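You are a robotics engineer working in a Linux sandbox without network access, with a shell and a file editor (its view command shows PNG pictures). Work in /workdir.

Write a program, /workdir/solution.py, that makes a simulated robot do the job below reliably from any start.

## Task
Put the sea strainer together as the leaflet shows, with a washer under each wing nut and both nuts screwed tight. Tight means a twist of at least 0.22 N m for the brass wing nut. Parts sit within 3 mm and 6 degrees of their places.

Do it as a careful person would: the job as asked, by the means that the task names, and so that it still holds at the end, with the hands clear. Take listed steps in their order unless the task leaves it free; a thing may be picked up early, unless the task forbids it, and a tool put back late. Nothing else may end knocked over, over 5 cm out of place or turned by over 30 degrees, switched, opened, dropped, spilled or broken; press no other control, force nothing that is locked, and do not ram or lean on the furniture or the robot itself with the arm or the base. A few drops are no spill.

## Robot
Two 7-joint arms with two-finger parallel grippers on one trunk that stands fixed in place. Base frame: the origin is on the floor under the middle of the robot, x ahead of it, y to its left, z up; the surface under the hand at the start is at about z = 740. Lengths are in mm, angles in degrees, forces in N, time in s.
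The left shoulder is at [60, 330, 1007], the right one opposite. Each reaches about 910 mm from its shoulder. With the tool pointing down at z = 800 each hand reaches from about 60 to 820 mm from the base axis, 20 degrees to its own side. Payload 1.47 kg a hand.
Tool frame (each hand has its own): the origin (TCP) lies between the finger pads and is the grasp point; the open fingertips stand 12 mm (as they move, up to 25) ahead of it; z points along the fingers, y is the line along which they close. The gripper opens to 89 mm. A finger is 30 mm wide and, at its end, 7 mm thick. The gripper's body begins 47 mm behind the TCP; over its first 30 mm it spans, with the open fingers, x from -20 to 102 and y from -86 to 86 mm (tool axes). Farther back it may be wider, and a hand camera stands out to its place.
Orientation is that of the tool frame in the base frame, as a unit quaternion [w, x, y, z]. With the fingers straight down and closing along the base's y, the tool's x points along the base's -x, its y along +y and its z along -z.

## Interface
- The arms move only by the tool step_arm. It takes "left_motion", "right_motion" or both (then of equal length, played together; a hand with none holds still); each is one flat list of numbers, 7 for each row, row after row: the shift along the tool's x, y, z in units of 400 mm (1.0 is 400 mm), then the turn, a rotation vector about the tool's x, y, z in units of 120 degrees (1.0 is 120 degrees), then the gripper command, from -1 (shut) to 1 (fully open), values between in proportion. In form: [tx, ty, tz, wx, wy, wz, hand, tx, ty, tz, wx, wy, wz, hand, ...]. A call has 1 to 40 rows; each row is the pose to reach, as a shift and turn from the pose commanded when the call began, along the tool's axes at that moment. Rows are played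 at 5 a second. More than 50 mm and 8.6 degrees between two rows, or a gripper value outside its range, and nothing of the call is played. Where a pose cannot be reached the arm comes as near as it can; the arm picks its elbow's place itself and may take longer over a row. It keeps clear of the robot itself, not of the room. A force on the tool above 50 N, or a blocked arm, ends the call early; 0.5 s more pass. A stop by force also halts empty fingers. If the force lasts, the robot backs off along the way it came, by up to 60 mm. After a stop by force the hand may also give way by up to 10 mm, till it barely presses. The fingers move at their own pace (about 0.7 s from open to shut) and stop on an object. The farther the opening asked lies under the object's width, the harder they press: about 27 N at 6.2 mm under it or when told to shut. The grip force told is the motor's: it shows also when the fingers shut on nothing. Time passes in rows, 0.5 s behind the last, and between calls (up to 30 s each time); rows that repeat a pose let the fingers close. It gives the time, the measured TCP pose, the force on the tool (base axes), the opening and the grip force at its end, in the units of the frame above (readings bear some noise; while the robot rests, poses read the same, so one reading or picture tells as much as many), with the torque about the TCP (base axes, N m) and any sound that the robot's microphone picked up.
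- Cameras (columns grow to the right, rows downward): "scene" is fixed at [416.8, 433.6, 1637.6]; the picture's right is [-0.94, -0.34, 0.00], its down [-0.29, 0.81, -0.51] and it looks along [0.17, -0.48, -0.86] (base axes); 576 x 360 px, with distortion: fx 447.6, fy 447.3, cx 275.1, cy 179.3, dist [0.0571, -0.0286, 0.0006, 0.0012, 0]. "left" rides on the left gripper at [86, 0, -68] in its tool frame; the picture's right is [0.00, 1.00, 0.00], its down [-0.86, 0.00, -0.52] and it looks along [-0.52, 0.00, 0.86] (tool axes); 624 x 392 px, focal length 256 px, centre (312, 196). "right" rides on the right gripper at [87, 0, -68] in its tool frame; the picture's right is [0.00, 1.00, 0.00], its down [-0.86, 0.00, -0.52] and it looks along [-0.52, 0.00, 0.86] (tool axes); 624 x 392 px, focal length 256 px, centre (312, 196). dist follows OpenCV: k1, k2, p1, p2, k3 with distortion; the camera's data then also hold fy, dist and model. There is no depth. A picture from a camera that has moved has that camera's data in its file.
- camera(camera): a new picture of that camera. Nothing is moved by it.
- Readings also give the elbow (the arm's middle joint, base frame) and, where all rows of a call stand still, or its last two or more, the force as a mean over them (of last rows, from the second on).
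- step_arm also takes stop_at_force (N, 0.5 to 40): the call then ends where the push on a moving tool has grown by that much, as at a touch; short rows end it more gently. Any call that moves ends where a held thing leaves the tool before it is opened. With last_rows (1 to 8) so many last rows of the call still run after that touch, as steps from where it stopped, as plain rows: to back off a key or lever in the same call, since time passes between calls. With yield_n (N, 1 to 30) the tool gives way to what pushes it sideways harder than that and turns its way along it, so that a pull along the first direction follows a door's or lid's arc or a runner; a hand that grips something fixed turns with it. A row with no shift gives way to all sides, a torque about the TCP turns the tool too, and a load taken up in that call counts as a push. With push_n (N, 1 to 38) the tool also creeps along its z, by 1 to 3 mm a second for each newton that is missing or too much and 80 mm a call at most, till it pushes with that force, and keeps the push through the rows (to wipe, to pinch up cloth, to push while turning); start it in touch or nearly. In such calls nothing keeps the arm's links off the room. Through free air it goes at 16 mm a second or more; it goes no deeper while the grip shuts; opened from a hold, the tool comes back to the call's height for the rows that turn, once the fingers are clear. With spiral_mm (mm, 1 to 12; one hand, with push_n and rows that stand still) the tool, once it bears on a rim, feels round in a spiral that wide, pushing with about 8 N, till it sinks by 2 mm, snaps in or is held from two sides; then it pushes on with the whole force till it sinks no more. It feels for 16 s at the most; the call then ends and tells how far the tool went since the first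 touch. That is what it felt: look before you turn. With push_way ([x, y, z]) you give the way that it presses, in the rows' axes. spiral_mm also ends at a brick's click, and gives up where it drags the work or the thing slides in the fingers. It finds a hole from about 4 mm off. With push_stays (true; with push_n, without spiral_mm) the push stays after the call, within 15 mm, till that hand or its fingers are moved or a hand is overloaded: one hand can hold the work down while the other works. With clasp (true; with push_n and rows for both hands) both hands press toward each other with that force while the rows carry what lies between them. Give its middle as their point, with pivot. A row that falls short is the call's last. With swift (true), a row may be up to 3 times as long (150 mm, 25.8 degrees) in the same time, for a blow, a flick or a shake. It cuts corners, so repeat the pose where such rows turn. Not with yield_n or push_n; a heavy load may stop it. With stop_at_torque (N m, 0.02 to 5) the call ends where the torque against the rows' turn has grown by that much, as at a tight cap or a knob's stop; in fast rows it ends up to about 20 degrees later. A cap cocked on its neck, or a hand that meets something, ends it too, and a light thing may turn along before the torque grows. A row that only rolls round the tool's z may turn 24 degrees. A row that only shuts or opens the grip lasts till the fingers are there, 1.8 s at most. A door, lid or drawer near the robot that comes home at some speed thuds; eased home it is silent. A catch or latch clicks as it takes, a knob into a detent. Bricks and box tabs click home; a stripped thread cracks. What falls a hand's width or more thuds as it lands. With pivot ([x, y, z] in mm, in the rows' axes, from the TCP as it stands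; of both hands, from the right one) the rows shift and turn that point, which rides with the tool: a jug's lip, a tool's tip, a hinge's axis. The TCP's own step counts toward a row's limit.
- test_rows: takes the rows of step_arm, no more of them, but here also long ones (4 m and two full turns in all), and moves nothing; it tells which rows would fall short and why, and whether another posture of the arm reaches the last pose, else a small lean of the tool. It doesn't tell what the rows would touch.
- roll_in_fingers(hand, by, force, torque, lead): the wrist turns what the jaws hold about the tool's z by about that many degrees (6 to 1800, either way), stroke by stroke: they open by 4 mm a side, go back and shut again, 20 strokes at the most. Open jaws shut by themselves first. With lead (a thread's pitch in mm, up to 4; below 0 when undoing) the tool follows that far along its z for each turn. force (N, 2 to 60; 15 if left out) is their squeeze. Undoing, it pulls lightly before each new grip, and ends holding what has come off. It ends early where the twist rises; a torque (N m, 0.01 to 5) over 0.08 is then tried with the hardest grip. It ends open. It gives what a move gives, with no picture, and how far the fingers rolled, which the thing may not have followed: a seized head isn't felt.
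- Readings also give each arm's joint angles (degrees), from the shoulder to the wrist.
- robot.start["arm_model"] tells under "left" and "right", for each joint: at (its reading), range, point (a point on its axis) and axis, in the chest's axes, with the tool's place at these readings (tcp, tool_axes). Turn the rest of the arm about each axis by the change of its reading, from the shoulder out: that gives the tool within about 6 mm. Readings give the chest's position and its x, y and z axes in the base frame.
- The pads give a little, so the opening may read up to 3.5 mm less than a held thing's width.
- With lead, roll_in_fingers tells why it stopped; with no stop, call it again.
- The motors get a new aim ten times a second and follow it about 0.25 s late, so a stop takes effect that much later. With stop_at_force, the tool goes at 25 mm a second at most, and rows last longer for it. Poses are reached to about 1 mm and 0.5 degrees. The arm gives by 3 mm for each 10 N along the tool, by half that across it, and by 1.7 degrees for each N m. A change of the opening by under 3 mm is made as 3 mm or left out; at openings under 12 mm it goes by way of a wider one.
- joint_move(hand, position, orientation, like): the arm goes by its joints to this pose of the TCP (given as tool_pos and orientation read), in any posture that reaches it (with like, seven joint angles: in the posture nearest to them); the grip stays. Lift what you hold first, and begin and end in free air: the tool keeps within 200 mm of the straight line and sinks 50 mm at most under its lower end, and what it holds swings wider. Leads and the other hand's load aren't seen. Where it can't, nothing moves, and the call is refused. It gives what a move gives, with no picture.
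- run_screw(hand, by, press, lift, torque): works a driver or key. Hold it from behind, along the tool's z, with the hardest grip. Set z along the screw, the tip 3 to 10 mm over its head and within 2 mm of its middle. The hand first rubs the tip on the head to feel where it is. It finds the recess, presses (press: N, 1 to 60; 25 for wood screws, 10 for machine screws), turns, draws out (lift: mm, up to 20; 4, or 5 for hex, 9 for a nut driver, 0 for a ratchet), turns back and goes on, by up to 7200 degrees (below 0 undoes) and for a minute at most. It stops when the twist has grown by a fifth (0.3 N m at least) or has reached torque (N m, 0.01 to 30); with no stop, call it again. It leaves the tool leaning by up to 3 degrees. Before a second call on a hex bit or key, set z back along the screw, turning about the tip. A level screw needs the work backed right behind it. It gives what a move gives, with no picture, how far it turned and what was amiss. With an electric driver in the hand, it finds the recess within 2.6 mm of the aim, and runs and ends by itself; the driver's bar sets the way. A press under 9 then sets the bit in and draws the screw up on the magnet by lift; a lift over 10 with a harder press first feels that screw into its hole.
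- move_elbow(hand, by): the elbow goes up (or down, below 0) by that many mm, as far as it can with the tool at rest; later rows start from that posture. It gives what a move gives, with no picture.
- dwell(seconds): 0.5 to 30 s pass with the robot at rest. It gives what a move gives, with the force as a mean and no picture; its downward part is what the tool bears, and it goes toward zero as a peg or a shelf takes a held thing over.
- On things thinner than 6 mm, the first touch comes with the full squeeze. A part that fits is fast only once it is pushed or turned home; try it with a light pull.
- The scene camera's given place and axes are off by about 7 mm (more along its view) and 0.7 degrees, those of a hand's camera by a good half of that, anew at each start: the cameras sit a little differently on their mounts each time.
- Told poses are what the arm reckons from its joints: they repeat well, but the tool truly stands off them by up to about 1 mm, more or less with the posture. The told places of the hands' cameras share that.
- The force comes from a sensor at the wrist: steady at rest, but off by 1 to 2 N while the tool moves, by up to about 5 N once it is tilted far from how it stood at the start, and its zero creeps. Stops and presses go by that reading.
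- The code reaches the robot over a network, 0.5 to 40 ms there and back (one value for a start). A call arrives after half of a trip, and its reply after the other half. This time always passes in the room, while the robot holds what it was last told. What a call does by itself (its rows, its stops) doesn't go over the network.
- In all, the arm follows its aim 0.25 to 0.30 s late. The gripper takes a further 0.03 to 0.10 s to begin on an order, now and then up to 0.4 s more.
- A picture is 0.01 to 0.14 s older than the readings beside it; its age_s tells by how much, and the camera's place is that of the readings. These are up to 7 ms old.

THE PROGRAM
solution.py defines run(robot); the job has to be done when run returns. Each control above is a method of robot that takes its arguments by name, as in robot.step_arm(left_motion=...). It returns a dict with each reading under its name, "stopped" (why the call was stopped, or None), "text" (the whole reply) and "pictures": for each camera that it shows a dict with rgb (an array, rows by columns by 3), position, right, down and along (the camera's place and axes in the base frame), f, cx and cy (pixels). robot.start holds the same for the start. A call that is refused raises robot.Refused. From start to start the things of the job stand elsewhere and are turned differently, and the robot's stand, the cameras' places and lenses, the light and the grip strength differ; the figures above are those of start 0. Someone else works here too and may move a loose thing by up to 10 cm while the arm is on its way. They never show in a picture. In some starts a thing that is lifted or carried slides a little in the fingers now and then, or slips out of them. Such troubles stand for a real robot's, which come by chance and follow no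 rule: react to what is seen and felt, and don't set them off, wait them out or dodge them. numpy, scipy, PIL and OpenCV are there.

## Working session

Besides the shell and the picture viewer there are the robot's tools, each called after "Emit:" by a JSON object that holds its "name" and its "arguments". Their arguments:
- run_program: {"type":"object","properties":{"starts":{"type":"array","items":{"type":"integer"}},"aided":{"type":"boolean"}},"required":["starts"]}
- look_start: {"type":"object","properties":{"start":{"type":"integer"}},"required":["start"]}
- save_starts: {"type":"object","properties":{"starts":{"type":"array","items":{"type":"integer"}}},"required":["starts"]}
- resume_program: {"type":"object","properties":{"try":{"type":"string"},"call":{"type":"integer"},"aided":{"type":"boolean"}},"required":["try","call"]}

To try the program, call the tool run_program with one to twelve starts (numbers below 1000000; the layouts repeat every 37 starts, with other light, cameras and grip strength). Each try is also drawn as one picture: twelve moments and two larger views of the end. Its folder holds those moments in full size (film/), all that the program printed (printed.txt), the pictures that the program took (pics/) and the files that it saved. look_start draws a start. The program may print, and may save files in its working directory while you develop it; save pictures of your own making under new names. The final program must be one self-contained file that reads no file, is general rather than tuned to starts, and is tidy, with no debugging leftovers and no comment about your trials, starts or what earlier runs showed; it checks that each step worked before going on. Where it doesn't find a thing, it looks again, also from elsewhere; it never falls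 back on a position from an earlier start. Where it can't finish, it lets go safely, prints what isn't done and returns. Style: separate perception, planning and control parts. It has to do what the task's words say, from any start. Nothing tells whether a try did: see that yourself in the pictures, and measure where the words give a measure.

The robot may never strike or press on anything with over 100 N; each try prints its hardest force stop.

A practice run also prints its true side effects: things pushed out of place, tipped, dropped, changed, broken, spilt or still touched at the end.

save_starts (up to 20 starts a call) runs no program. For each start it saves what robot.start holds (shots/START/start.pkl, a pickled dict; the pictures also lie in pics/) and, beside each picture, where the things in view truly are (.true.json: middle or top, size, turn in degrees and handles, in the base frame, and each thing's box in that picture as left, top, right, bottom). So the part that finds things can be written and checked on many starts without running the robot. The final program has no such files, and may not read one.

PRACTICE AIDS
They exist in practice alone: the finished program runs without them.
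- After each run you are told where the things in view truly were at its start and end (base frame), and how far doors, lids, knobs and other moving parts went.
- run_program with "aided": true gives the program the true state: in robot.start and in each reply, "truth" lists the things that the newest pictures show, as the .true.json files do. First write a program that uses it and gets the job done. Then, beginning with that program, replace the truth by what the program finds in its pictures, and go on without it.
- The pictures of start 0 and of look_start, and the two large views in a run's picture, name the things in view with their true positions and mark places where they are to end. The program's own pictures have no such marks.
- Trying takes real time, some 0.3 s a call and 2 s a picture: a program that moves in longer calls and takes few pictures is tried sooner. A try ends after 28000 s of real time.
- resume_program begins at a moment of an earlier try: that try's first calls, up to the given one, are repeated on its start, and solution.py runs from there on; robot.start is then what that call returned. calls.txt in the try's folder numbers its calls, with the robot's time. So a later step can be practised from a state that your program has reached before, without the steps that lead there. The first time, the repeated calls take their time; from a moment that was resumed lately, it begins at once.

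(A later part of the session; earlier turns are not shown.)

```bash
cd /workdir; cat src/p2_world.py
```

```text
# ======================================================================================
# Perception: what is known of the bench
# ======================================================================================

LOOSE, HELD, SEATED = "loose", "held", "seated"
GRID_CORNER, GRID_SHAPE, GRID_CELL = np.array([170.0, -750.0]), (200, 300), 5.0
FOUND_SCORE, KEPT_SCORE = 0.58, 0.45


class Ground:
    """An upper bound on the height of unknown things, cut down along each ray that runs free."""

    LEVELS = (0, 12, 25, 45, 70, 100, 135, 170, 205, 240)
    TALLEST = 275.0

    def __init__(self):
        self.cells = GRID_CORNER + GRID_CELL * (np.dstack(np.indices(GRID_SHAPE)) + 0.5)
        self.height = np.full(GRID_SHAPE, self.TALLEST, np.float32)
        self.viewed = np.zeros(GRID_SHAPE, bool)
        self.bare_looks = np.zeros(GRID_SHAPE)
        self.marked_looks = np.zeros(GRID_SHAPE)

    @property
    def smooth(self):
        """Where the top is bare and shows no edge of a rest or the like."""
        return (self.bare_looks > 0) & (self.marked_looks <= 0.2 * self.bare_looks)

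    def carve(self, view, models):
        known = np.zeros(view.fingers.shape, np.uint8)
        for kind, place in models:
            fill_hull(known, view.project(apply(place, SHAPES[kind].points)), 1)
        known = grow(known > 0, 4)
        table = self._large_patches(view.table | known, 4000)
        tall = self._hulls(self._large_patches(view.pale & ~known & ~view.fingers, 1200))
        bench = np.zeros(table.shape, np.uint8)
        if table.any():
            fill_hull(bench, cv2.findNonZero((table & ~view.fingers).view(np.uint8))[:, 0], 1)
        free = ~grow(~(table | ((bench == 0) & ~grow(tall, 6))) | view.fingers, 1)
        for level in self.LEVELS:
            unsure = self.height > level
            pixels = view.project(np.c_[self.cells[unsure], np.full(unsure.sum(), TABLE_Z + level)])
            self.height[unsure] = np.where(look_up(free, pixels, False), level, self.height[unsure])
        points = np.dstack([self.cells, np.full(GRID_SHAPE, TABLE_Z)])
        pixels = view.project(points)
        self.viewed |= look_up(~view.fingers, pixels, False)
        bare = look_up(view.table & table & ~grow(known | view.fingers, 5), pixels, False)
        bare &= norm(points - view.place[:3, 3]) < 2 * view.focal
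        self.bare_looks += bare
        self.marked_looks += bare & look_up(self._marks(view), pixels, False)

    @staticmethod
    def _large_patches(mask, area):
        mask = grow(~grow(~mask, 1), 1)
        _, labels, stats, _ = cv2.connectedComponentsWithStats(mask.view(np.uint8))
        return mask & (stats[:, cv2.CC_STAT_AREA] > area)[labels]

    @staticmethod
    def _hulls(mask):
        filled = np.zeros(mask.shape, np.uint8)
        for contour in cv2.findContours(grow(mask, 2).view(np.uint8), cv2.RETR_EXTERNAL, cv2.CHAIN_APPROX_SIMPLE)[0]:
            fill_hull(filled, contour[:, 0], 1)
        return filled > 0

    @staticmethod
    def _marks(view):
        shade = np.log(view.rgb.mean(2) + 8)
        detail = abs(cv2.GaussianBlur(shade, (0, 0), 1.0) - cv2.GaussianBlur(shade, (0, 0), 2.5))
        return grow(detail > max(0.012, 7 * np.median(detail)), 2)


class Part:
    """A loose part of the strainer; its pose is None while its place is not known."""

    def __init__(self, kind):
        self.kind, self.state = kind, LOOSE
        self.pose, self.score, self.views = None, 0.0, []
        self.last_place = None
        self.failed_grips = []
        self.stud, self.inspected = None, False

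    @property
    def middle(self):
        return apply(self.pose, SHAPES[self.kind].middle)

    def put(self, place, score=1.0, views=()):
        self.pose, self.score, self.views = place, score, list(views)
        self.last_place = self.middle

    def forget(self):
        self.state, self.pose, self.views, self.inspected = LOOSE, None, [], False


class World:
    """The body, the parts and the ground, kept up to date with every view."""

    def __init__(self):
        self.cameras = {hand: Camera() for hand in HANDS}
        self.ground = Ground()
        self.body, self.body_rating = None, 0.0
        self.parts = [Part(kind) for kind in ("yoke", "lid", "basket", "seal", "nut", "nut", "washer", "washer")]
        self.ruled_out = []

    def models(self, skip=None):
        known = [(part.kind, part.pose) for part in self.parts if part.pose is not None and part is not skip]
        return known if self.body is None else [("body", self.body)] + known

    def seat(self, kind, stud=None, body=None):
        """Where a part belongs; stud is +1 or -1 for the parts that go on a stud."""
        return (self.body if body is None else body) @ shift(0, (stud or 0) * STUD_Y, SEAT_HEIGHT[kind])

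    def seated(self, kind, stud=None):
        return next((part for part in self.parts if (part.kind, part.state, part.stud) == (kind, SEATED, stud)), None)

    def near_seat(self, part, stud):
        """Whether a part lies so near its place that it may have fallen into it."""
        offset = inverse(self.seat(part.kind, stud)) @ part.pose
        return norm(offset[:2, 3]) < 8 and -8 < offset[2, 3] < 14 and tilt(offset) < 15

    def by_body(self, point, within=105.0):
        return norm(point[:2] - self.body[:2, 3]) < within

    def distrust(self, part):
        """Gives up what was taken for a part, so that the search for it goes on elsewhere."""
        self.ruled_out.append((part.kind, part.middle, np.inf))
        part.forget()

    def spot_body(self, view):
        """Takes the body's pose from this view if it shows it better than any before."""
        for found in search(view, "body", []):
            if found.score * found.seen > max(self.body_rating, 0.12) and found.ground > 0.4:
                self.body, self.body_rating = found.pose, found.score * found.seen
        self.ground.carve(view, self.models())

    def body_in(self, view):
        """The body's pose as this view shows it, which takes out the small errors of the arm's posture."""
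        found = fit([view], "body", self.body, (0.8, 0.8, 0.3, 0.01, 0.01, 0.3), self.models()[1:], 4.0)
        return found.pose if found.score > 0.35 else self.body

    def update(self, view):
        for part in self.parts:
            if part.state == LOOSE and part.pose is not None:
                self._follow(part, view)
        for kind in dict.fromkeys(part.kind for part in self.parts):
            self._discover(kind, view)
        self.ground.carve(view, self.models())

    @staticmethod
    def _unsunk(kind, place, view):
        """Draws a pose that lies partly under the bench top back along the camera's ray."""
        ray = view.place[:3, 3] - place[:3, 3]
        sunk = max(TABLE_Z - apply(place, SHAPES[kind].points)[:, 2].min(), 0)
        return shift(*ray * min(sunk, 3.0) / ray[2]) @ place

    def _follow(self, part, view):
        """Refines a known part's pose, or gives the part up for lost where the view shows it is not there."""
        kind, others, middle = part.kind, self.models(part), part.middle
        here = match(view, kind, part.pose, others, 3.0)
        scale = view.scale(middle)
        if here is None or here.seen < 0.45 or scale < 0.45:
            return
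        best_scale = max((earlier.scale(middle) for earlier in part.views), default=0.0)
        if scale < 0.6 * best_scale:
            if here.fill < 0.08 and here.seen > 0.8 and scale > 0.7:
                part.forget()
            return
        level = max(apply(part.pose, SHAPES[kind].points)[:, 2].min(), TABLE_Z)
        guesses = [part.pose] + best_resting_poses(view, kind, accounted_for(view, others), middle, level)
        reach = np.clip(4 * scale, 3, 8)
        fits = sorted((fit([view], kind, guess, LOOSE_SPREADS[kind], others, reach) for guess in guesses),
                      key=lambda found: -found.score * found.seen ** 0.25)
        if fits[0].score < KEPT_SCORE:
            if here.seen > 0.65 or here.fill < 0.15:
                self.ruled_out.append((kind, middle, scale))
                part.forget()
            return
        views = sorted(part.views[-5:], key=lambda earlier: -earlier.scale(middle))[:2] + [view]
        if len(views) > 1:
            joint = max((fit(views, kind, found.pose, LOOSE_SPREADS[kind], others, 3.0) for found in fits[:3]),
                        key=lambda found: found.score)
            if fit([view], kind, joint.pose, (0.3,) * 6, others, 2.0).score > fits[0].score - 0.08:
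                part.put(self._unsunk(kind, joint.pose, view), joint.score, part.views + [view])
                return
        part.put(self._unsunk(kind, fits[0].pose, view), fits[0].score, [view])

    def _discover(self, kind, view):
        """Searches the view for parts of a kind that are missing or were only poorly seen."""
        def open_parts():
            return sorted((part for part in self.parts if part.kind == kind and part.state == LOOSE
                           and (part.pose is None or part.score < 0.7)), key=lambda part: part.pose is not None)

        def plausible(point):
            return not any(ruled == kind and norm(point[:2] - place[:2]) < 25 and view.scale(point) < 0.7 * scale
                           for ruled, place, scale in self.ruled_out)

        if not open_parts():
            return
        others = self.models()
        fits = [found for found in search(view, kind, others, wanted=plausible) if found.ground > 0.5]
        if any(part.last_place is not None for part in open_parts()):
            for level in {80.0, SEAT_HEIGHT[kind], SEAT_HEIGHT[kind] + 18}:
                fits += search(view, kind, others, TABLE_Z + level, lambda point: self.by_body(point) and plausible(point))
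        taken = []
        for found in sorted(fits, key=lambda found: -found.score):
            middle = apply(found.pose, SHAPES[kind].middle)
            if (found.score < FOUND_SCORE or found.seen < 0.55 or not open_parts()
                    or any(norm(view.project(middle) - pixel) < 12 for pixel in taken)):
                continue
            part = open_parts()[0]
            if part.pose is None or found.score > part.score + 0.15:
                part.put(found.pose, found.score, [view])
                taken.append(view.project(middle))

    def in_hand(self, part, view, grip):
        """Fits a held part, which is expected at the pose grip in the tool's frame."""
        others, pads = self.models(part), shift(z=20.0)

        def attempt(change, spreads=(3.0, 0.5, 1.0, 1.0, 5.0, 3.0)):
            guess = view.tool @ pads @ change @ inverse(pads) @ grip
            return fit([view], part.kind, guess, spreads, others, 7.0, view.tool)

        best = attempt(np.eye(4))
        if part.kind == "basket":
            steady = attempt(np.eye(4), (0.5, 0.3, 1.0, 0.3, 0.5, 1.0))
            best = steady if steady.score > best.score - 0.05 else best
        if best.score < 0.7:
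            changes = [shift(x=x, z=z) for x, z in ((6, 0), (-6, 0), (0, 4), (12, 0), (-12, 0))]
            changes += [turn(y=angle) for angle in (12, -12, 28, -28)]
            rolls = {"nut": (25, -25, 70, -70, 110, -110), "seal": (6, -6, 12, -12)}.get(part.kind, ())
            changes += [turn(x=angle) for angle in rolls]
            other = max(map(attempt, changes), key=lambda found: found.score)
            best = other if other.score > best.score + 0.08 else best
        return best

    def on_seat(self, part, view, guess):
        """Fits a part that was let go on the body; returns the fit and its pose in its seat's frame."""
        body = self.body_in(view)
        spreads = (2.0, 2.0, 2.0, 0.5, 0.5, 5.0) if part.kind == "basket" else (2.0, 2.0, 2.0, 2.0, 2.0, 5.0)
        if part.stud:
            spreads = (0.4, 0.4, 3.0, 2.0, 2.0, 15.0)
        found = fit([view], part.kind, body @ inverse(self.body) @ guess, spreads, self.models(part), 6.0)
        return found, inverse(self.seat(part.kind, part.stud, body)) @ found.pose


def sits(kind, offset):
    """Whether a part at this pose in its seat's frame is in its place."""
    aside, high, lean = {"nut": (2.0, 13.0, 12.0), "washer": (2.0, 6.0, 15.0)}.get(kind, (2.8, 2.5, 5.0))
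    turned = abs(wrap(bearing(offset[:3, 0]), 180)) if kind == "basket" else 0.0
    return norm(offset[:2, 3]) < aside and -3 < offset[2, 3] < high and tilt(offset) < lean and turned < 5


def rides(offset):
    """Whether a seal at this pose in its seat's frame may lie on the lip instead of round it."""
    return 1.3 < norm(offset[:2, 3]) < 9 and norm(offset[:2, 3]) + offset[2, 3] > 2.3
```

```bash
cd /workdir; cat src/p3_plan.py
```

```text
# ======================================================================================
# Planning: reach, room, grips and ways
# ======================================================================================

SIDE = {"left": 1.0, "right": -1.0}
SHOULDER = {hand: np.array([60.0, 330.0 * side, 1007.0]) for hand, side in SIDE.items()}
UPPER_ARM, FOREARM, WRIST_OFFSET, WRIST_TO_TCP = 297.7, 351.1, 76.0, 246.8
FOREARM_CRANK = 12.8
LONGEST_STRETCH = UPPER_ARM + FOREARM - 5.0
ROLL_RANGE = (20.0, 335.0)
DOWN = pose(np.diag([-1.0, 1.0, -1.0]))
FULLY_OPEN = 89.0
HOVER_HEIGHT = STUD_TOP + 10.0
RELEASE_HEIGHT = {"seal": 4.0, "washer": 7.0, "nut": 6.0}

Plan = namedtuple("Plan", "hand part tool entry pinch seats cost")


@dataclass
class Pinch:
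    """A way to take a part, in the part's own frame."""

    point: tuple  # lies between the pads
    across: np.ndarray  # the line along which they close
    depth: float  # how far the tips go past the point
    slack: float  # by how much they may stay short of that
    width: float  # the opening on the part
    opening: float  # the opening on the way to it
    may_seat: bool = True
    leans: tuple = (0, 8, -8, 16, -16, 25, -25, 35, -35)  # about the closing line
    offset: float = 9.0  # how far the point may lie toward the lower edge of a leaning finger
    press: float = 0.0  # how hard the tips are pressed on what the part lies on
    cost: float = 0.0


def wrist_of(hand, tools):
    """The wrist's centre for tool poses, when the arm is to be stretched least."""
    axis = tools[..., :3, 2]
    on_axis = tools[..., :3, 3] - WRIST_TO_TCP * axis
    back = SHOULDER[hand] - on_axis
    return on_axis + WRIST_OFFSET * unit(back - axis * (back * axis).sum(-1)[..., None])


def forearm_of(hand, wrist):
    """The way from the wrist to the elbow, when the elbow stands as high as it can."""
    back = SHOULDER[hand] - wrist
    stretch, back = norm(back)[..., None], unit(back)
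    along = np.minimum((stretch ** 2 + FOREARM ** 2 - UPPER_ARM ** 2) / (2 * stretch), FOREARM)
    return back * along + unit(UP - back * back[..., 2:]) * np.sqrt(FOREARM ** 2 - along ** 2)


def outward(hand, tools):
    """The bearing of the wrist from the shoulder."""
    way = tools[..., :3, 3] - WRIST_TO_TCP * tools[..., :3, 2] - SHOULDER[hand]
    return np.degrees(np.arctan2(way[..., 1], way[..., 0]))


def heading_of(tools):
    """How far tools are turned about the upright, their lean left aside."""
    x, z = tools[..., :3, 0], tools[..., :3, 2]
    level = x + (x[..., 2] / (1 - z[..., 2]))[..., None] * (z - UP)
    return np.degrees(np.arctan2(-level[..., 1], -level[..., 0]))


def roll_of(hand, tools):
    """The turn of the wrist's last joint; at 0 the camera stands toward the shoulder."""
    return (SIDE[hand] * (heading_of(tools) - outward(hand, tools)) + 10) % 360 - 10


def tool_pose(hand, point, roll, lean=0.0, back=0.0):
    """A tool that points at a point from some way back, leaning toward its shoulder."""
    way = bearing(np.asarray(point) - SHOULDER[hand])
    return shift(*point) @ turn(z=way) @ turn(y=-lean) @ turn(z=SIDE[hand] * roll) @ DOWN @ shift(z=-back)


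def strain(hand, tools):
    """How awkward tool poses are for an arm; infinite where it cannot take them."""
    wrist = wrist_of(hand, tools)
    stretch, forearm = norm(wrist - SHOULDER[hand]), forearm_of(hand, wrist)
    way, axis, roll = np.radians(outward(hand, tools)), tools[..., :3, 2], roll_of(hand, tools)
    ahead = np.degrees(np.arctan2(axis[..., 0] * np.cos(way) + axis[..., 1] * np.sin(way), -axis[..., 2]))
    aside = np.degrees(np.arcsin(np.clip(abs(axis[..., 1] * np.cos(way) - axis[..., 0] * np.sin(way)), 0, 1)))
    bend = np.degrees(np.arccos(forearm[..., 2] / FOREARM)) - FOREARM_CRANK - ahead
    spare_roll = np.minimum(roll - ROLL_RANGE[0], ROLL_RANGE[1] - roll) - 0.8 * aside
    across = np.maximum(-SIDE[hand] * np.degrees(way) - 50, 0)
    cost = (25 * ramp(stretch, LONGEST_STRETCH - 45, LONGEST_STRETCH) + 10 * ramp(-stretch, -300, -210)
            + 6 * ramp(-spare_roll, -25, 0) + 0.4 * np.maximum(aside - 20, 0) + 0.1 * np.maximum(-ahead - 15, 0)
            + np.maximum(18 - bend, 0) + across)
    possible = (stretch < LONGEST_STRETCH) & (stretch > 200) & (spare_roll > 0) & (across < 22) & (bend > -12)
    return np.where(possible, cost, np.inf)


def lean_of(tools):
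    return np.degrees(np.arccos(np.clip(-tools[..., 2, 2], -1, 1)))


def box_points(boxes, spacing):
    """Points all over the faces of boxes."""
    clouds = []
    for ranges in boxes:
        axes = [np.linspace(a, b, int(np.ceil(abs(b - a) / spacing)) + 1) for a, b in ranges]
        grid = np.stack(np.meshgrid(*axes, indexing="ij"), -1)
        inner = np.zeros(grid.shape[:3], bool)
        inner[1:-1, 1:-1, 1:-1] = True
        clouds.append(grid[~inner])
    return np.vstack(clouds)


@functools.lru_cache(None)
def hand_points(gap):
    """Points on the fingertips, and on the rest of the hand."""
    boxes = finger_boxes(gap)
    return box_points(boxes[:2] + boxes[4:6], 6.0), box_points(boxes[2:4] + boxes[6:] + PALM_BOXES, 13.0)


class Space:
    """The heights of all that a hand must keep clear of, as it stands now, and the room under overhangs."""

    CELL = GRID_CELL / 2

    def __init__(self, world, skip=None, tallest=Ground.TALLEST):
        unknown = np.where((world.ground.height > 30) & (world.ground.height <= tallest), world.ground.height, 0)
        self.arm_heights = self._finer(grow(unknown * world.ground.viewed, 12))
        unknown = self._finer(grow(unknown, 1))
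        solids = [points[start:start + count] - TABLE_Z * UP for kind, place in world.models(skip)
                  for points in [apply(place, SHAPES[kind].points)]
                  for start, count in zip(SHAPES[kind].starts, SHAPES[kind].counts)]
        self.heights = np.maximum(self._raster(solids), unknown)
        self.near_heights, self.wide_heights = grow(self.heights, 1), grow(self.heights, 3)
        standing = [points for points in solids if points[:, 2].min() < 14]
        self.floors = grow(np.maximum(self._raster(standing), unknown), 1)
        depths = [(0, 0, Ground.TALLEST) + points * (1, 1, -1) for points in solids if points[:, 2].min() >= 14]
        depths = grow(self._raster(depths), 3)
        self.ceilings = np.where(depths > 0, Ground.TALLEST - depths - 4, -np.inf)

    @staticmethod
    def _finer(image):
        return cv2.resize(image, None, fx=2, fy=2, interpolation=cv2.INTER_NEAREST)

    def _cells(self, points):
        return ((points[..., :2] - GRID_CORNER) / self.CELL - 0.5)[..., ::-1]

    def _raster(self, solids):
        heights = np.zeros(2 * np.array(GRID_SHAPE), np.float32)
        for points in sorted(solids, key=lambda points: points[:, 2].max()):
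            fill_hull(heights, self._cells(points), points[:, 2].max())
        return heights

    def clearance(self, hand, tools, gap, load=None, snug=False, beneath=False):
        """How far each tool pose could sink before the hand, its arm or its load met something."""
        def carried(points):
            return points @ np.swapaxes(tools[..., :3, :3], -1, -2) + tools[..., None, :3, 3]

        def over(heights, points, outside=Ground.TALLEST):
            cells, levels = self._cells(points), points[..., 2] - TABLE_Z
            heights = look_up(heights, cells, outside)
            if beneath:
                heights = np.where(levels < look_up(self.ceilings, cells, 0.0), look_up(self.floors, cells, 0.0), heights)
            return (levels - heights).min(-1)

        tips, rest = hand_points(round(gap))
        room = np.minimum(over(self.heights if snug else self.near_heights, carried(tips)),
                          over(self.near_heights if snug else self.wide_heights, carried(rest)) - 4)
        if load is not None:
            room = np.minimum(room, over(self.wide_heights, carried(load)))
        wrist = wrist_of(hand, tools)
        forearm = forearm_of(hand, wrist)
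        links = np.concatenate([wrist[..., None, :] + forearm[..., None, :] * np.linspace(0, 0.8, 6)[:, None],
                                carried(np.array([(0, 0, -200.0), (0, 0, -260.0)]))], axis=-2)
        return np.minimum(room, over(self.arm_heights, links, 0.0) - 58)


def route(hand, start, start_roll, goal, space, gap, load=None, margin=18.0):
    """The legs of a way over all obstacles: straight up, across, straight down. None if there is none."""
    ends = (start, goal)
    leans = [swing(-UP, tool[:3, 2]) for tool in ends]
    rolls = (start_roll, roll_of(hand, goal))
    headings = [outward(hand, tool) + SIDE[hand] * roll for tool, roll in zip(ends, rolls)]
    length = max(norm(goal[:3, 3] - start[:3, 3]), 1.5 * abs(headings[1] - headings[0]), 2 * norm(leans[1] - leans[0]))
    shares = np.linspace(0, 1, int(length / 10) + 2)

    def between(pair, share):
        return pair[0] + (pair[1] - pair[0]) * share

    tools = np.array([shift(*between((start[:3, 3], goal[:3, 3]), share)) @ turn(*between(leans, share))
                      @ turn(z=between(headings, share)) @ DOWN for share in shares])
    for _ in range(3):
        lifts = np.maximum(margin - space.clearance(hand, tools, gap, load), 0)
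        lifts = (lifts - 12.0 * abs(np.subtract.outer(*[np.arange(len(tools))] * 2))).max(1)
        tools[:, 2, 3] += np.minimum(np.maximum.accumulate(lifts), np.maximum.accumulate(lifts[::-1])[::-1])
        way = wrist_of(hand, tools) - SHOULDER[hand]
        excess = norm(way[:, :2]) - np.sqrt(np.maximum((LONGEST_STRETCH + 3) ** 2 - way[:, 2] ** 2, 0))
        if excess.max() < 0.5:
            return [[tools[0]], list(tools[1:]), [goal]]
        if excess[-1] > 3 or excess[0] > 8:
            return None
        tools[:, :2, 3] -= unit(way[:, :2]) * np.maximum(excess, 0)[:, None]
    return None


def way_out(world, hand, start, gap, part, load):
    """Legs that take a hand up and aside where it stands too near something tall to rise over it."""
    space = Space(world, part)
    risen = shift(z=max(10 - Space(world, part, 70.0).clearance(hand, start, gap, load), 0)) @ start
    if space.clearance(hand, risen, gap, load) > 0:
        return None
    for distance in (12, 25, 45, 70):
        tools = np.array([shift(*turn(z=angle)[:3, 0] * distance) @ risen for angle in range(0, 360, 30)])
        free = (space.clearance(hand, tools, gap, load) > 0) & np.isfinite(strain(hand, tools))
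        if free.any():
            return [[risen], [shift(*unit((tools[free] - risen)[:, :3, 3].mean(0)) * (distance + 8)) @ risen]]
    return None


def viewpoints(hand, point, distance, space, roll, aside=0.0):
    """Tool poses from which the hand's camera sees a point, the handiest and nearest to a roll first."""
    rolls = np.clip(roll + np.arange(-300, 301, 30.0), ROLL_RANGE[0] + 12, ROLL_RANGE[1] - 12)
    options = [(turned, lean) for turned in np.unique(rolls) for lean in (0, 10, 20, 32, 45)]
    tools = np.array([tool_pose(hand, point, turned, lean, distance) @ shift(y=aside) for turned, lean in options])
    lifts = np.maximum(20 - space.clearance(hand, tools, FULLY_OPEN), 0)
    tools[:, 2, 3] += lifts
    costs = strain(hand, tools) + 0.25 * lifts + [0.6 * lean + 0.25 * abs(turned - roll) for turned, lean in options]
    return [(costs[i], tools[i]) for i in np.argsort(costs) if np.isfinite(costs[i])]


def pinches(kind, place):
    x, y = np.eye(3)[:2]
    compass = [turn(z=angle)[:3, 0] for angle in range(0, 360, 15)]
    upright = tilt(place) < 35
    level = compass[:12] if tilt(place) > 165 else [unit(np.cross(UP, place[2, :3]))]
    if kind == "basket":
        return ([Pinch((0, 0, 78), x, 9.0, 6.0, 8.0, 32.0)] if upright
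                else [Pinch((0, 0, 30), way, 9.0, 6.0, 61.0, 89.0, False) for way in level])
    if kind == "seal":
        return [Pinch(40.5 * way + (0, 0, 1.8), way, 2.4, 3.0, 10.5, 29.0) for way in compass]
    if kind == "lid":
        return ([Pinch((0, 0, 24), way, 8.0, 6.0, 50.0, 70.0) for way in compass[:12]] if upright
                else [Pinch((0, 0, 3.5), way, 3.0, 2.5, 64.0, 84.0, False) for way in level])
    if kind == "yoke":
        return ([Pinch((0, 0, 4), x, 3.3, 3.3, 70.0, 89.0)]
                + [Pinch((0, side * 52, 4), y, 3.3, 3.3, 56.0, 72.0, False) for side in (1, -1)]
                + [Pinch((0, side * 50, 4), x, 3.3, 3.3, 24.0, 44.0, False) for side in (1, -1)])
    if kind == "washer":
        underside = (0, 0, 0.8 - 0.8 * np.sign(place[2, 2]))
        by_corner = [Pinch(underside, way, 0.0, 3.5, 22.3, 30.0, leans=(46, -46, 54, -54), offset=16.0, press=7.0)
                     for way in compass[:12]]
        by_pads = [Pinch((0, 0, 0.8), way, 4.6, 3.0, 23.5, 36.0, leans=(0,)) for way in compass[:12]]
        return by_corner + by_pads * bool(place[2, 3] > TABLE_Z + 4.5)
    return nut_pinches(place, compass[:12])


def nut_pinches(place, compass):
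    """The boss of a standing nut, the wing tips of a lying one, and any way at all for a nut that is hemmed in."""
    x, y, z = np.eye(3)
    steep = Pinch.leans + (45, -45, 55, -55)
    if tilt(place) < 35:
        found = [Pinch((0, 0, 6), y, 3.5, 2.5, 17.5, 34.0)]
    else:
        found = [Pinch((0, 0, 17), unit(x - place[2, :3] * place[2, 0]), 7.0, 5.0, 38.6, 54.0, False, steep)]
    for way in compass:
        across = place[:3, :3].T @ turn(z=bearing(place[:3, 0]))[:3, :3] @ way
        along = (SHAPES["nut"].points - 11 * z) @ across
        middle = 11 * z + across * (along.max() + along.min()) / 2
        found.append(Pinch(middle, across, 7.0, 5.0, np.ptp(along), np.ptp(along) + 13, False, steep, 4.0,
                           cost=90 + 40 * abs(way[0])))
    return found


def grips(kind, place):
    """Tool poses that pinch a part, leaning about the closing line by several angles, with their pinches."""
    floor = {"lid": 14.0, "washer": -5.0, "seal": -0.7}.get(kind, 0.0) if tilt(place) < 35 else -100.0
    for pinch in pinches(kind, place):
        across, point = place[:3, :3] @ pinch.across, apply(place, pinch.point)
        down = -place[:3, 2] if tilt(place) < 25 else -UP
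        down = unit(down - across * np.dot(down, across))
        if abs(across[2]) > 0.42:
            continue
        tip = tip_reach(pinch.width)
        corners = np.array([(x, y * (pinch.width / 2 + 4), tip) for x in (15, -15) for y in (1, -1)])
        for way, lean in itertools.product((across, -across), pinch.leans):
            tool = pose(np.c_[np.cross(way, down), way, down], point) @ turn(y=lean)
            tool = tool @ shift(x=np.clip(0.45 * lean, -pinch.offset, pinch.offset), z=pinch.depth - tip)
            lowest = apply(tool, corners)
            sunk = max(floor - apply(inverse(place), lowest)[:, 2].min(), TABLE_Z - lowest[:, 2].min(), 0)
            yield shift(z=sunk) @ tool, pinch


def seat_tools(world, kind, stud, grip, hand):
    """The tool poses that put a held part on its seat, in every way that it may sit, and their costs."""
    seat = world.seat(kind, stud)
    yaws = (0, 180) if kind in ("basket", "yoke") else range(0, 360, 15)
    leans = (0, 2, 4, 6, 8) if stud else (0,)
    way = turn(z=bearing(seat[:3, 3] - SHOULDER[hand]) + 90)[:3, 0]
    options = list(itertools.product(leans, yaws))
    tools = np.array([turn_about(seat[:3, 3], -lean * way) @ seat @ turn(z=yaw) for lean, yaw in options]) @ inverse(grip)
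    tools = shift(z=RELEASE_HEIGHT.get(kind, 0.0)) @ tools
    hover = shift(z=HOVER_HEIGHT - SEAT_HEIGHT[kind] - RELEASE_HEIGHT.get(kind, 0.0))
    costs = np.maximum(strain(hand, tools), strain(hand, hover @ tools)) + [12.0 * lean for lean, _ in options]
    if kind == "nut":
        costs += 0.2 * np.maximum(abs(roll_of(hand, tools) - stroke_rolls(hand)[0]) - 20, 0)
    if kind == "washer":
        costs += 25 * abs(tools[:, :3, 1] @ seat[:3, 1])
    return tools, costs


def stroke_rolls(hand):
    """The rolls between which a hand turns a nut clockwise by half a turn."""
    return (75.0, 255.0) if hand == "right" else (275.0, 95.0)


def best_seat_tool(world, space, kind, stud, grip, gap, hand, extra=lambda tools: 0.0):
    tools, costs = seat_tools(world, kind, stud, grip, hand)
    costs = costs + extra(tools)
    order = [i for i in np.argsort(costs)[:24] if np.isfinite(costs[i])]
    if order:
        for i, room in zip(order, space.clearance(hand, tools[order], gap, snug=True)):
            if room > -3.0:
                return tools[i], costs[i]
    return None, np.inf


def righting_limit(grip):
    """How far the hand can lean over to stand a held part up; its camera is in the way on one side."""
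    down = -grip[:3, 2]
    return 0.0 if abs(down[1]) > 0.6 else 58.0 if down[0] < 0 else 34.0


def shortfall(grip):
    """By how much a held part falls short of upright when the hand leans over as far as it can."""
    return max(np.degrees(np.arccos(np.clip(-grip[2, 2], -1, 1))) - righting_limit(grip), 0.0)


def entry_to(space, hand, part, tool, opening, snug):
    """From where a hand that comes straight down gets to a grip: the grip itself, or beside an overhang; or None."""
    sideways = part.kind in ("nut", "washer") and part.middle[2] < TABLE_Z + 25 and lean_of(tool) > 20
    if space.clearance(hand, tool, opening, snug=snug, beneath=sideways) < -2.5:
        return None
    if not sideways:
        return tool
    way = unit(-tool[:3, 2] * (1, 1, 0)) + 0.3 * UP
    load = apply(inverse(tool) @ part.pose, SHAPES[part.kind].points[::3])
    for back in range(0, 90, 8):
        entry = shift(*way * back) @ tool
        if back and space.clearance(hand, entry, opening, snug=snug, beneath=True) < -2.5:
            break
        if space.clearance(hand, entry, opening, load, snug) > -5:
            return entry
    return None


def jams(space, hand, tool, pinch):
    """Whether the fingers would catch something else while they close."""
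    gaps = np.arange(pinch.width, pinch.opening, 4.0)
    return any(space.clearance(hand, tool, gap, snug=True, beneath=True) < -2.5 for gap in gaps)


def grip_costs(world, part, options):
    """How poor grips are, whichever hand takes them."""
    tools = np.array([tool for tool, _ in options])
    standing = tilt(part.pose) < 35
    askew = np.degrees(np.arccos(np.clip(-tools[:, :3, 2] @ (part.pose[:3, 2] if standing else UP), -1, 1)))
    costs = (0.5 if standing else 0.15) * askew + 0.1 * lean_of(tools) + [pinch.cost for _, pinch in options]
    if part.kind == "seal":
        heights = np.array([apply(part.pose, pinch.point)[2] for _, pinch in options])
        costs += 12 * np.maximum(heights.max() - heights - 1.5, 0) + 5 * askew * (heights < TABLE_Z + 4.5)
    if part.kind == "washer":
        by_pads = 60 * abs(tools[:, :3, 1] @ world.body[:3, 0]) + 25 * len(part.failed_grips)
        costs = np.where([pinch.press > 0 for _, pinch in options], 70 + 2 * abs(lean_of(tools) - 54), costs + by_pads)
    for failed in part.failed_grips:
        costs += 30 * (norm(tools[:, :3, 3] - failed[:3, 3]) < 12) * (abs(tools[:, :3, 1] @ failed[:3, 1]) > 0.93)
    return costs


def plans(world, part, stud, hand_cost):
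    """Ways to take a part, the best first; hand_cost rates tool poses by how far a hand has to go."""
    kind, space = part.kind, Space(world, part)
    options = list(grips(kind, part.pose))
    if not options:
        return []
    tools, base = np.array([tool for tool, _ in options]), grip_costs(world, part, options)
    ranked = []
    for hand in HANDS:
        costs = base + np.maximum(strain(hand, tools), strain(hand, shift(z=45) @ tools)) + hand_cost(hand, tools)
        ranked += [(costs[i], hand, i) for i in np.flatnonzero(np.isfinite(costs))]
    found = []
    for cost, hand, i in sorted(ranked):
        if len(found) >= 4 and cost > sorted(plan.cost for plan in found)[1]:
            break
        tool, pinch = options[i]
        entry = entry_to(space, hand, part, tool, pinch.opening, False)
        if entry is None:
            pinch, cost = replace(pinch, opening=min(pinch.opening, pinch.width + 9)), cost + 25
            entry = entry_to(space, hand, part, tool, pinch.opening, True)
        if entry is None or world.by_body(part.middle) and jams(space, hand, tool, pinch):
            continue
        grip, seat_cost = inverse(tool) @ part.pose, np.inf
        if pinch.may_seat:
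            seat_cost = best_seat_tool(world, space, kind, stud, grip, pinch.width + 10, hand)[1]
        seats = bool(np.isfinite(seat_cost))
        detour = 90 + 20 * (tilt(part.pose) < 35 and not pinch.may_seat) + 0.8 * shortfall(grip) + 60 * (shortfall(grip) > 33)
        detour += 100 * (kind == "washer" and not pinch.press)
        cost += 0.5 * norm(entry[:3, 3] - tool[:3, 3]) + (min(seat_cost, 89) if seats else detour)
        found.append(Plan(hand, part, tool, entry, pinch, seats, cost))
    return sorted(found, key=lambda plan: plan.cost)


def seating_hand(world, kind, stud):
    """The hand that is nearer to a part's seat."""
    return min(HANDS, key=lambda hand: norm(world.seat(kind, stud)[:3, 3] - SHOULDER[hand]))


def free_spots(world, space, part, hand, next_hand):
    """Bare places on the bench for a held part, handy for this hand and for the one that takes it next."""
    busy = ~world.ground.smooth | (space.heights[::2, ::2] > 0)
    busy = cv2.medianBlur(busy.view(np.uint8), 3)
    room = cv2.distanceTransform(1 - busy, cv2.DIST_L2, 5)[::4, ::4] * GRID_CELL - SHAPES[part.kind].radius
    spots = world.ground.cells[::4, ::4]
    costs = 0.8 * np.maximum(50 - room, 0) + 0.04 * norm(spots - part.middle[:2])
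    for user in (hand, next_hand):
        costs += 0.25 * np.maximum(abs(norm(spots - SHOULDER[user][:2]) - 530) - 90, 0)
    costs[room < 8] = np.inf
    chosen = []
    while len(chosen) < 14 and np.isfinite(costs.min()):
        best = np.unravel_index(costs.argmin(), costs.shape)
        chosen.append((costs[best], spots[best]))
        costs[norm(spots - spots[best]) < 45] = np.inf
    return chosen


def set_down_tools(world, part, stud, grip, gap, hand):
    """Tool poses that stand a held part on a free spot as upright as can be, the best first."""
    kind, space = part.kind, Space(world, part)
    next_hand = seating_hand(world, kind, stud)
    load = apply(grip, SHAPES[kind].points)
    lowest = np.vstack([load, box_points(finger_boxes(gap)[::4], 40.0)])
    righting = swing(UP, -grip[:3, 2])
    full = norm(righting)
    limit = min(full, righting_limit(grip))
    leans = [full] if full < 20 else [lean for lean in (full, 58.0, 52.0, 45.0, 34.0, 20.0, 0.0) if lean <= limit]
    tools, costs = [], []
    for lean, yaw in itertools.product(leans, range(0, 360, 20)):
        attitude = turn(z=yaw) @ DOWN @ turn(*(-unit(righting) * lean))
        place = attitude @ grip
        attitude = shift(*-apply(place, SHAPES[kind].middle)[:2], TABLE_Z - apply(attitude, lowest)[:, 2].min()) @ attitude
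        cost = 0.9 * (full - lean) + 0.1 * lean + 40 * (full - lean > 33)
        if kind == "yoke":
            cost += 15 * abs(place[:3, 1] @ world.body[:3, 0])
        tools.append(attitude)
        costs.append(cost)
    ranked = []
    for spot_cost, spot in free_spots(world, space, part, hand, next_hand):
        there = shift(*spot) @ np.array(tools)
        total = spot_cost + np.array(costs) + np.maximum(strain(hand, there), strain(hand, shift(z=50) @ there))
        ranked += [(total[i], there[i]) for i in np.flatnonzero(np.isfinite(total))]
    ranked.sort(key=lambda entry: entry[0])
    return (tool for _, tool in ranked if space.clearance(hand, tool, min(gap + 16, FULLY_OPEN)) > -2.5)


def nudge_tools(hand, seal, way):
    """Tool poses that set the shut fingertips on a seal's edge on one side, the handiest first."""
    tips = seal[:3, 3] + 45.0 * way + (0, 0, 5.0)
    tools = np.array([tool_pose(hand, tips, roll, lean, tip_reach(0.0)) for roll in range(30, 331, 10)
                      for lean in (0, 8, 16, 24)])
    costs = strain(hand, shift(z=15) @ tools) + 2 * lean_of(tools) + 60 * abs(tools[:, :3, 0] @ way)
    return [tools[i] for i in np.argsort(costs)[:4] if np.isfinite(costs[i])]


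def starting_turn(hand, tool, nut, most):
    """Rows that turn a held nut clockwise about its stud, as far as the arm can follow."""
    rows = np.array([turn_about(nut[:3, 3], (0, 0, -angle)) @ tool for angle in np.arange(0, max(most, 1), 8.0)])
    possible = np.logical_and.accumulate(np.isfinite(strain(hand, rows)))
    return [tool] + list(rows[possible])


def fork_tool(hand, nut, roll):
    """The tool over a nut, its tips beside the wings, with the least lean that lets the arm reach; or None."""
    tips = nut[:3, 3] + (0, 0, 14.0)
    for lean in np.arange(0, 12.1, 1.0):
        tool = tool_pose(hand, tips, roll, lean, tip_reach(13.0))
        if np.isfinite(strain(hand, shift(z=14) @ tool)):
            return tool
    return None
```

```bash
cd /workdir; cat src/p4_ctl.py; cat dev/hook.py; cat dev/tiny.sh; cat dev/brief.sh
```

```text
# ======================================================================================
# Control: one arm
# ======================================================================================

class Setback(Exception):
    """A step did not go as planned; it may be tried again."""


class Unfinished(Exception):
    """The job cannot be taken any further."""


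Load = namedtuple("Load", "part grip width")


def nearest_on(path, tool):
    """The pose on a path of straight pieces that lies nearest to a tool's place."""
    options = []
    for start, end in zip(path, path[1:]):
        way = end[:3, 3] - start[:3, 3]
        share = np.clip(np.dot(tool[:3, 3] - start[:3, 3], way) / (np.dot(way, way) + 1e-9), 0, 1)
        options.append(shift(*way * share) @ start @ turn(*rotation_vector(inverse(start) @ end) * share))
    return min(options, key=lambda option: norm(option[:3, 3] - tool[:3, 3]))


class Arm:
    """Plays moves on one arm and keeps its last readings, its commanded pose and what it holds."""

    def __init__(self, robot, hand, camera):
        self.robot, self.hand, self.camera = robot, hand, camera
        self.readings = robot.start
        self.aim, self.gap_aim = self.tool, FULLY_OPEN
        self.load = None
        self.parked = False

    def _reading(self, name):
        return np.array(self.readings[f"{self.hand}_{name}"], float)

    @property
    def tool(self):
        w, x, y, z = self._reading("orientation")
        return pose(Rotation.from_quat([x, y, z, w]).as_matrix(), self._reading("tool_pos"))

    @property
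    def gap(self):
        return float(self._reading("finger_gap"))

    @property
    def squeeze(self):
        return float(self._reading("grip_force"))

    @property
    def force(self):
        return self._reading("force")

    @property
    def twist(self):
        """The torque that works against a clockwise turn about the upright."""
        return float(self._reading("torque")[2])

    @property
    def joints(self):
        return self._reading("joint angles")

    @property
    def roll(self):
        """The commanded roll, on the same winding as the wrist's last joint."""
        wound = self.joints[6] + 180.0
        return wound + wrap(roll_of(self.hand, self.aim) - wound)

    @property
    def spare_turn(self):
        """How far the wrist can still turn clockwise."""
        return ROLL_RANGE[1] - self.roll if self.hand == "right" else self.roll - ROLL_RANGE[0]

    @property
    def twisted(self):
        """Whether the arm has drifted far from the posture that plans count on: elbow up, wrist bent down."""
        return bool((abs(self.joints[[0, 2, 4]]) > (130, 80, 110)).any() or self.joints[5] < -15)

    def raise_elbow(self):
        for _ in range(3):
            before = self.joints
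            if before[1] < 15 or not 35 < abs(before[2]) < 120:
                break
            self.readings = self.robot.move_elbow(hand=self.hand, by=150)
            self.aim = self.tool
            if abs(self.joints[2] - before[2]) < 3:
                break

    def untwist(self, tool):
        """Goes by the joints to a pose high beside the trunk, in the plain posture."""
        x, y, z, w = map(float, Rotation.from_matrix(tool[:3, :3]).as_quat())
        plain = [-22.0, -45.0, 0.0, 135.0, 0.0, 90.0, float(roll_of(self.hand, tool)) - 180.0]
        try:
            self.readings = self.robot.joint_move(hand=self.hand, position=tool[:3, 3].tolist(),
                                                  orientation=[w, x, y, z], like=plain)
        except self.robot.Refused:
            return
        self.aim = self.tool

    def view(self, picture=None):
        picture = picture or self.robot.camera(camera=self.hand)["pictures"][self.hand]
        return View(picture, self.camera, self.tool, self.gap)

    def _rows(self, tools, gaps):
        rows, turned = [], np.zeros(3)
        for tool, gap in zip(tools, gaps):
            step = inverse(self.aim) @ tool
            vector = rotation_vector(step)
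            way = unit(vector if norm(vector) > 1e-6 else turned)
            turned = min((vector + laps * 360 * way for laps in (0, 1, -1)), key=lambda option: norm(option - turned))
            rows += [*(step[:3, 3] / 400), *(turned / 120), np.clip(gap / 44.5 - 1, -1, 1)]
        return {f"{self.hand}_motion": [float(value) for value in rows]}

    def steps(self, legs, pace):
        """Cuts legs, each a list of poses, into rows of even length."""
        rows, last = [], self.aim
        for leg in legs:
            knots = [last] + list(leg)
            moves = [(b[:3, 3] - a[:3, 3], rotation_vector(inverse(a) @ b)) for a, b in zip(knots, knots[1:])]
            ends = np.cumsum([max(norm(way) / pace, norm(vector) / 8.0, 1e-9) for way, vector in moves])
            if ends[-1] > 1e-3:
                count = int(np.ceil(ends[-1]))
                for mark in np.interp(np.linspace(0, ends[-1], count + 1)[1:], np.r_[0, ends], np.arange(len(knots))):
                    i = min(int(mark), len(moves) - 1)
                    rows.append(shift(*moves[i][0] * (mark - i)) @ knots[i] @ turn(*moves[i][1] * (mark - i)))
            last = knots[-1]
        return rows or [last]

    def play(self, tools, **options):
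        """Plays rows; returns whether a touch or a twist that was asked to end them did so."""
        self.parked = False
        resumed = 0
        while tools:
            chunk = tools[:40 if norm(rotation_vector(inverse(self.aim) @ tools[:21][-1])) < 80 or len(tools) < 21 else 20]
            self.readings = self.robot.step_arm(**self._rows(chunk, [self.gap_aim] * len(chunk)), **options)
            stop = self.readings["stopped"]
            if stop and "row's line" in stop:
                self.aim = nearest_on([self.aim] + chunk, self.tool)
            else:
                self.aim = self.tool if stop or norm(self.tool[:3, 3] - chunk[-1][:3, 3]) > 8 else chunk[-1]
            if stop and "left the tool" in stop:
                if self.load and not self.holds():
                    raise Setback(f"the {self.load.part.kind} slipped out of the fingers")
                resumed += 1
                if resumed > 6:
                    raise Setback("the hand keeps stopping")
                reached = np.argmin([norm(tool[:3, 3] - self.aim[:3, 3]) + norm(rotation_vector(inverse(tool) @ self.aim))
                                     for tool in chunk])
                tools = self.steps([[tools[reached]]], 25.0) + tools[reached + 1:]
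            elif stop and ("asked" in stop or "spiral_mm" in options and "limit" not in stop):
                return True
            elif stop:
                raise Setback(f"the {self.hand} arm was stopped: {stop}")
            else:
                tools = tools[len(chunk):]
        return False

    def holds(self):
        return self.gap > 0.5 * self.load.width and self.squeeze > 0.3

    def reaches(self, legs):
        rows = self.steps(legs, 150.0)
        rows = rows[::-max(len(rows) // 12, 1)][::-1]
        return "fall short" not in self.robot.test_rows(**self._rows(rows, [self.gap_aim] * len(rows)))["text"]

    def follow(self, legs, pace=45.0):
        goal = legs[-1][-1]
        self.play(self.steps(legs, pace))
        miss, self.aim = inverse(goal) @ self.tool, self.tool
        if norm(miss[:3, 3]) > 8 or norm(rotation_vector(miss)) > 5:
            raise Setback(f"the {self.hand} arm fell short of its pose")

    def move(self, goal, pace=25.0):
        self.follow([[goal]], pace)

    def lower(self, goal, force=4.0, pace=2.5, last=4.0):
        """Goes straight to a pose, the last millimetres very slowly; returns whether it touched on the way."""
        way = goal[:3, 3] - self.aim[:3, 3]
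        rows = self.steps([[shift(*-unit(way) * min(last, norm(way))) @ goal]], pace)
        count = int(np.ceil(min(last, norm(way)) / 0.9))
        rows += [shift(*(rows[-1][:3, 3] - goal[:3, 3]) * share) @ goal for share in np.linspace(1, 0, count + 1)[1:]]
        return self.play(rows, stop_at_force=force)

    def set_gap(self, gap):
        self.gap_aim = gap
        self.play([self.aim] * 2)

    def press(self, tools, force, **options):
        """Plays rows while pressing straight down."""
        way = [float(value) for value in -self.aim[2, :3]]
        self.play(tools, push_n=force, push_way=way, **options)
        self.aim = shift(z=-0.3 * force) @ self.tool

    def spin_rows(self, angle, pace, sink=0.0):
        count = int(np.ceil(abs(angle) / pace))
        return [self.aim @ shift(z=sink * share) @ turn(z=angle * share) for share in np.linspace(0, 1, count + 1)[1:]]

    def wind_up(self, tight):
        """Turns clockwise, at last in small steps, till the half-closed fingers hold a twist at rest."""
        rest, place = self.twist, self.tool[:3, 3]
        self.play(self.spin_rows(self.spare_turn - 30, 2.5), stop_at_torque=0.8 * tight)
        while self.twist - rest < tight or self.gap < self.gap_aim - 3:
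            if self.spare_turn < 5 or norm(self.tool[:3, 3] - place) > 3.0:
                return False
            self.play(self.spin_rows(4.0, 2.0))
        return True
# ---- development hook (not part of the final program) ----
import pickle as _pk, time as _time, traceback as _tb, os as _os, copy as _copy
np.set_printoptions(precision=1, suppress=True, linewidth=200)
_KIND={'strainer basket':'basket','lid seal':'seal','clear lid':'lid','lid yoke':'yoke','steel washer':'washer','brass wing nut':'nut'}
class _S: limit=1000; n=0; calls=0; truth=[]; job=None; t0=_time.time(); views=[]
_J=open('joints.txt','w')
_L=open('log.txt','w')
_print=print
def print(*a): _print(*a,file=_L,flush=True)
def _p(*a): print(f'[{_S.calls}]',*a)
def _f(T): return f"{T[:3,3]} hd{float(heading_of(T)):.0f} ln{float(lean_of(T)):.0f}"
def _terr(kind,P):
    T=[t for t in _S.truth if _KIND.get(t['name'])==kind]
    m=apply(P,SHAPES[kind].middle);s=f'{m} tl{tilt(P):.0f}'
    if not T: return s
    t=min(T,key=lambda t:norm(m-t['centre']))
    yaw=bearing(P[:3,0])+(90 if kind in('yoke','basket') else 0)
    return s+f" | err{m-t['centre']} tl{t['tilt']}"+(f" dyaw{wrap(yaw-t['yaw'],180):.1f}" if kind in('yoke','basket','nut') else '')
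class _Robot:
    def __init__(s,r): s._r=r; s.start=r.start; s.Refused=r.Refused
    def __getattr__(s,name):
        f=getattr(s._r,name)
        def g(**k):
            if _S.calls>_S.limit: raise RuntimeError('dev limit')
            r=f(**k);_S.calls+=1
            if name=='camera': _S.truth=r.get('truth') or []
            else:
                x=[l for l in r['text'].split('\n') if l.startswith(('heard','the right tool went','the left tool went')) or 'fall short' in l]
                if r.get('stopped') and 'asked' not in r['stopped']: x.append('STOP '+r['stopped'])
                for h in HANDS:
                    if h+'_motion' in k and name=='step_arm': _J.write(repr((_S.calls,h,r[h+'_tool_pos'],r[h+'_orientation'],r[h+'_joint angles'],r[h+'_elbow']))+'\n');_J.flush()
                if x: _p('   ',' / '.join(x)[:260])
            return r
        return g
def _wrap(cls,name,after=None,before=None):
    f=getattr(cls,name)
    def g(s,*a,**k):
        if before: before(s,*a,**k)
        r=f(s,*a,**k)
        if after: after(r,s,*a,**k)
        return r
    setattr(cls,name,g)
def _flush():
    for v,d in _S.views:
        d['models']=_S.job.world.models() if _S.job else []; d['corr']=v.camera.correction; d['cal']=v.camera.calibrated; d['tint']=v.camera.table_colour
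        _pk.dump(d,open(f"w{v.n:03d}.pkl",'wb'))
    _S.views=[]
_view=Arm.view
def _v(s,picture=None):
    _flush()
    pic=picture or s.robot.camera(camera=s.hand)['pictures'][s.hand]
    v=_view(s,pic);v.n=_S.n;_S.n+=1
    _S.views.append((v,dict(pic=pic,hand=s.hand,tool=s.tool,gap=s.gap,truth=_S.truth,before=_S.job.world.models() if _S.job else [],load=s.load and (s.load.part.kind,s.load.grip),call=_S.calls)));return v
Arm.view=_v
def _snap(job,tag):
    _flush();_p('==',tag,'clock',max(a.readings['clock'] for a in job.arms.values()),'real %.0f'%(_time.time()-_S.t0),'cpu %.0f'%_time.process_time())
def _surv(r,s):
    w=s.world;_p('body',w.body[:3,3],'%.2f'%bearing(w.body[:3,0]),[(c.correction[:3,3],rotation_vector(c.correction).round(2).tolist()) for c in w.cameras.values()])
    _S.truth=list({(t['name'],tuple(t.get('centre',[0]))):t for t in s.arms['left'].robot.start.get('truth',[])}.values())
    for p in w.parts: _p('  ',p.kind,'MISSING' if p.pose is None else '%.2f '%p.score+_terr(p.kind,p.pose))
    np.savez_compressed('ground.npz',h=w.ground.height,s=w.ground.smooth,v=w.ground.viewed)
_wrap(Job,'survey',_surv)
_wrap(Job,'install',before=lambda s,*a:_snap(s,f'install {a}'))
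_wrap(Job,'screw',before=lambda s,*a:_snap(s,f'screw {a}'))
_wrap(Job,'take',before=lambda s,p:_p('take',f'v{_S.n-1}',p.hand,_f(p.tool),'seats' if p.seats else 'DETOUR','w%.0f e%.0f'%(p.pinch.width,norm(p.entry[:3,3]-p.tool[:3,3])),'c%.0f'%p.cost,'sc%.2f'%p.part.score,_terr(p.part.kind,p.part.pose)))
_wrap(World,'in_hand',lambda r,s,part,v,grip:_p('  held',f'v{v.n}','%.2f/%.1f'%(r.score,r.seen),'slid',(inverse(v.tool)@r.pose)[:3,3]-grip[:3,3],rotation_vector(inverse(v.tool)@r.pose@inverse(grip)),_terr(part.kind,r.pose)))
_wrap(World,'on_seat',lambda r,s,part,v,g:_p('  on_seat',f'v{v.n}','%.2f/%.1f'%(r[0].score,r[0].seen),r[1][:3,3],_terr(part.kind,r[0].pose)))
_wrap(Job,'insert',lambda r,s,arm,tool:_p('  insert',r,_f(tool),'off',arm.tool[:3,3]-tool[:3,3],'F',arm.force,'gap',arm.gap))
_wrap(Job,'let_go',before=lambda s,arm,*a:_p('  let_go',_f(arm.tool),'gap',arm.gap,'F',arm.force))
_wrap(Job,'stroke',lambda r,s,arm,nut,t:r and _p('  stroke stop','roll %.0f'%arm.roll))
_wrap(Arm,'wind_up',lambda r,s,a:r or _p('  wind_up FAILED'),lambda s,a:setattr(_S,'r0',s.roll))
_wrap(Arm,'untwist',lambda r,s,t:_p('  untwist',s.hand,_S.j,'->',s.joints),lambda s,t:setattr(_S,'j',s.joints))
_wrap(Job,'tighten',before=lambda s,*a:_snap(s,f'tighten {a}'))
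_co=Job.close_on
def _close(s,p): _co(s,p);_p('  closed',s.gap,s.squeeze,'z',s.tool[2,3],'F',s.force)
Job.close_on=staticmethod(_close)
_wrap(Job,'nudge_seal',before=lambda s,a,o:_p('  nudge',o[:3,3]))
_wrap(Arm,'press',lambda r,s,*a,**k:_p('  pressed',s.tool[:3,3],s.force))
_wu=Arm.wind_up
def _wind(s,*a):
    _S.wl=[]
    try: return _wu(s,*a)
    finally: _p('   wind from %.0f'%_S.r0,' '.join(_S.wl[-8:]));_S.wl=None
Arm.wind_up=_wind;_S.wl=None
_wrap(Arm,'play',lambda r,s,*a,**k:_S.wl is not None and _S.wl.append('%.0f:%.2f/%.1f/%.0f/F%.0f'%(s.roll,s.twist,s.gap,s.squeeze,norm(s.force))))
_wrap(Job,'study',before=lambda s,p:_p('  study',p.kind))
_wrap(Part,'forget',before=lambda s:_p('  lost',s.kind,f'v{_S.n-1}',s.last_place))
_run=run
def run(robot):
    init=Job.__init__
    def i2(s,r): init(s,r);_S.job=s
    Job.__init__=i2
    try: _run(_Robot(robot))
    except Exception: print(_tb.format_exc())
    _snap(_S.job,'end')
#!/bin/bash
# tiny.sh RUNDIRS : only the events
for d in "$@"; do echo "#### $d"; awk '/== (screw|tighten)/{s=1} /== install/{s=0} !(s&&/left the tool/)' /workdir/runs/$d/log.txt | grep -E 'Trying|Stopped|Not done|put together|STOP|heard|lost|MISSING|study|nudge|FAILED|insert False|== end|== install|Error|fall short|File' | grep -v 'it sank and bears' | sed 's/; the commanded pose is now the measured one//; s/ real [0-9]* cpu [0-9]*//; s/  */ /g; s/== install (.\([a-z]*\).*/<\1>/' | cut -c1-${W:-170} | awk '/>$/{printf "%s ",$0;next}1'; done
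#!/bin/bash
# brief.sh RUNDIRS : short form of the logs
for d in "$@"; do echo "#### $d"; grep -v -e untwist -e 'closed' -e 'let_go' -e 'pressed' -e 'stroke stop' /workdir/runs/$d/log.txt | awk '/== (screw|tighten)/{s=1} /== install/{s=0} !(s&&/on_seat|left the tool/)' | grep -v '^\[[0-9]*\]    [a-z]* 0\.' | sed 's/; the commanded pose is now the measured one//; s/ real [0-9]* cpu [0-9]*//; s/  */ /g' | cut -c1-${W:-190}; done
```

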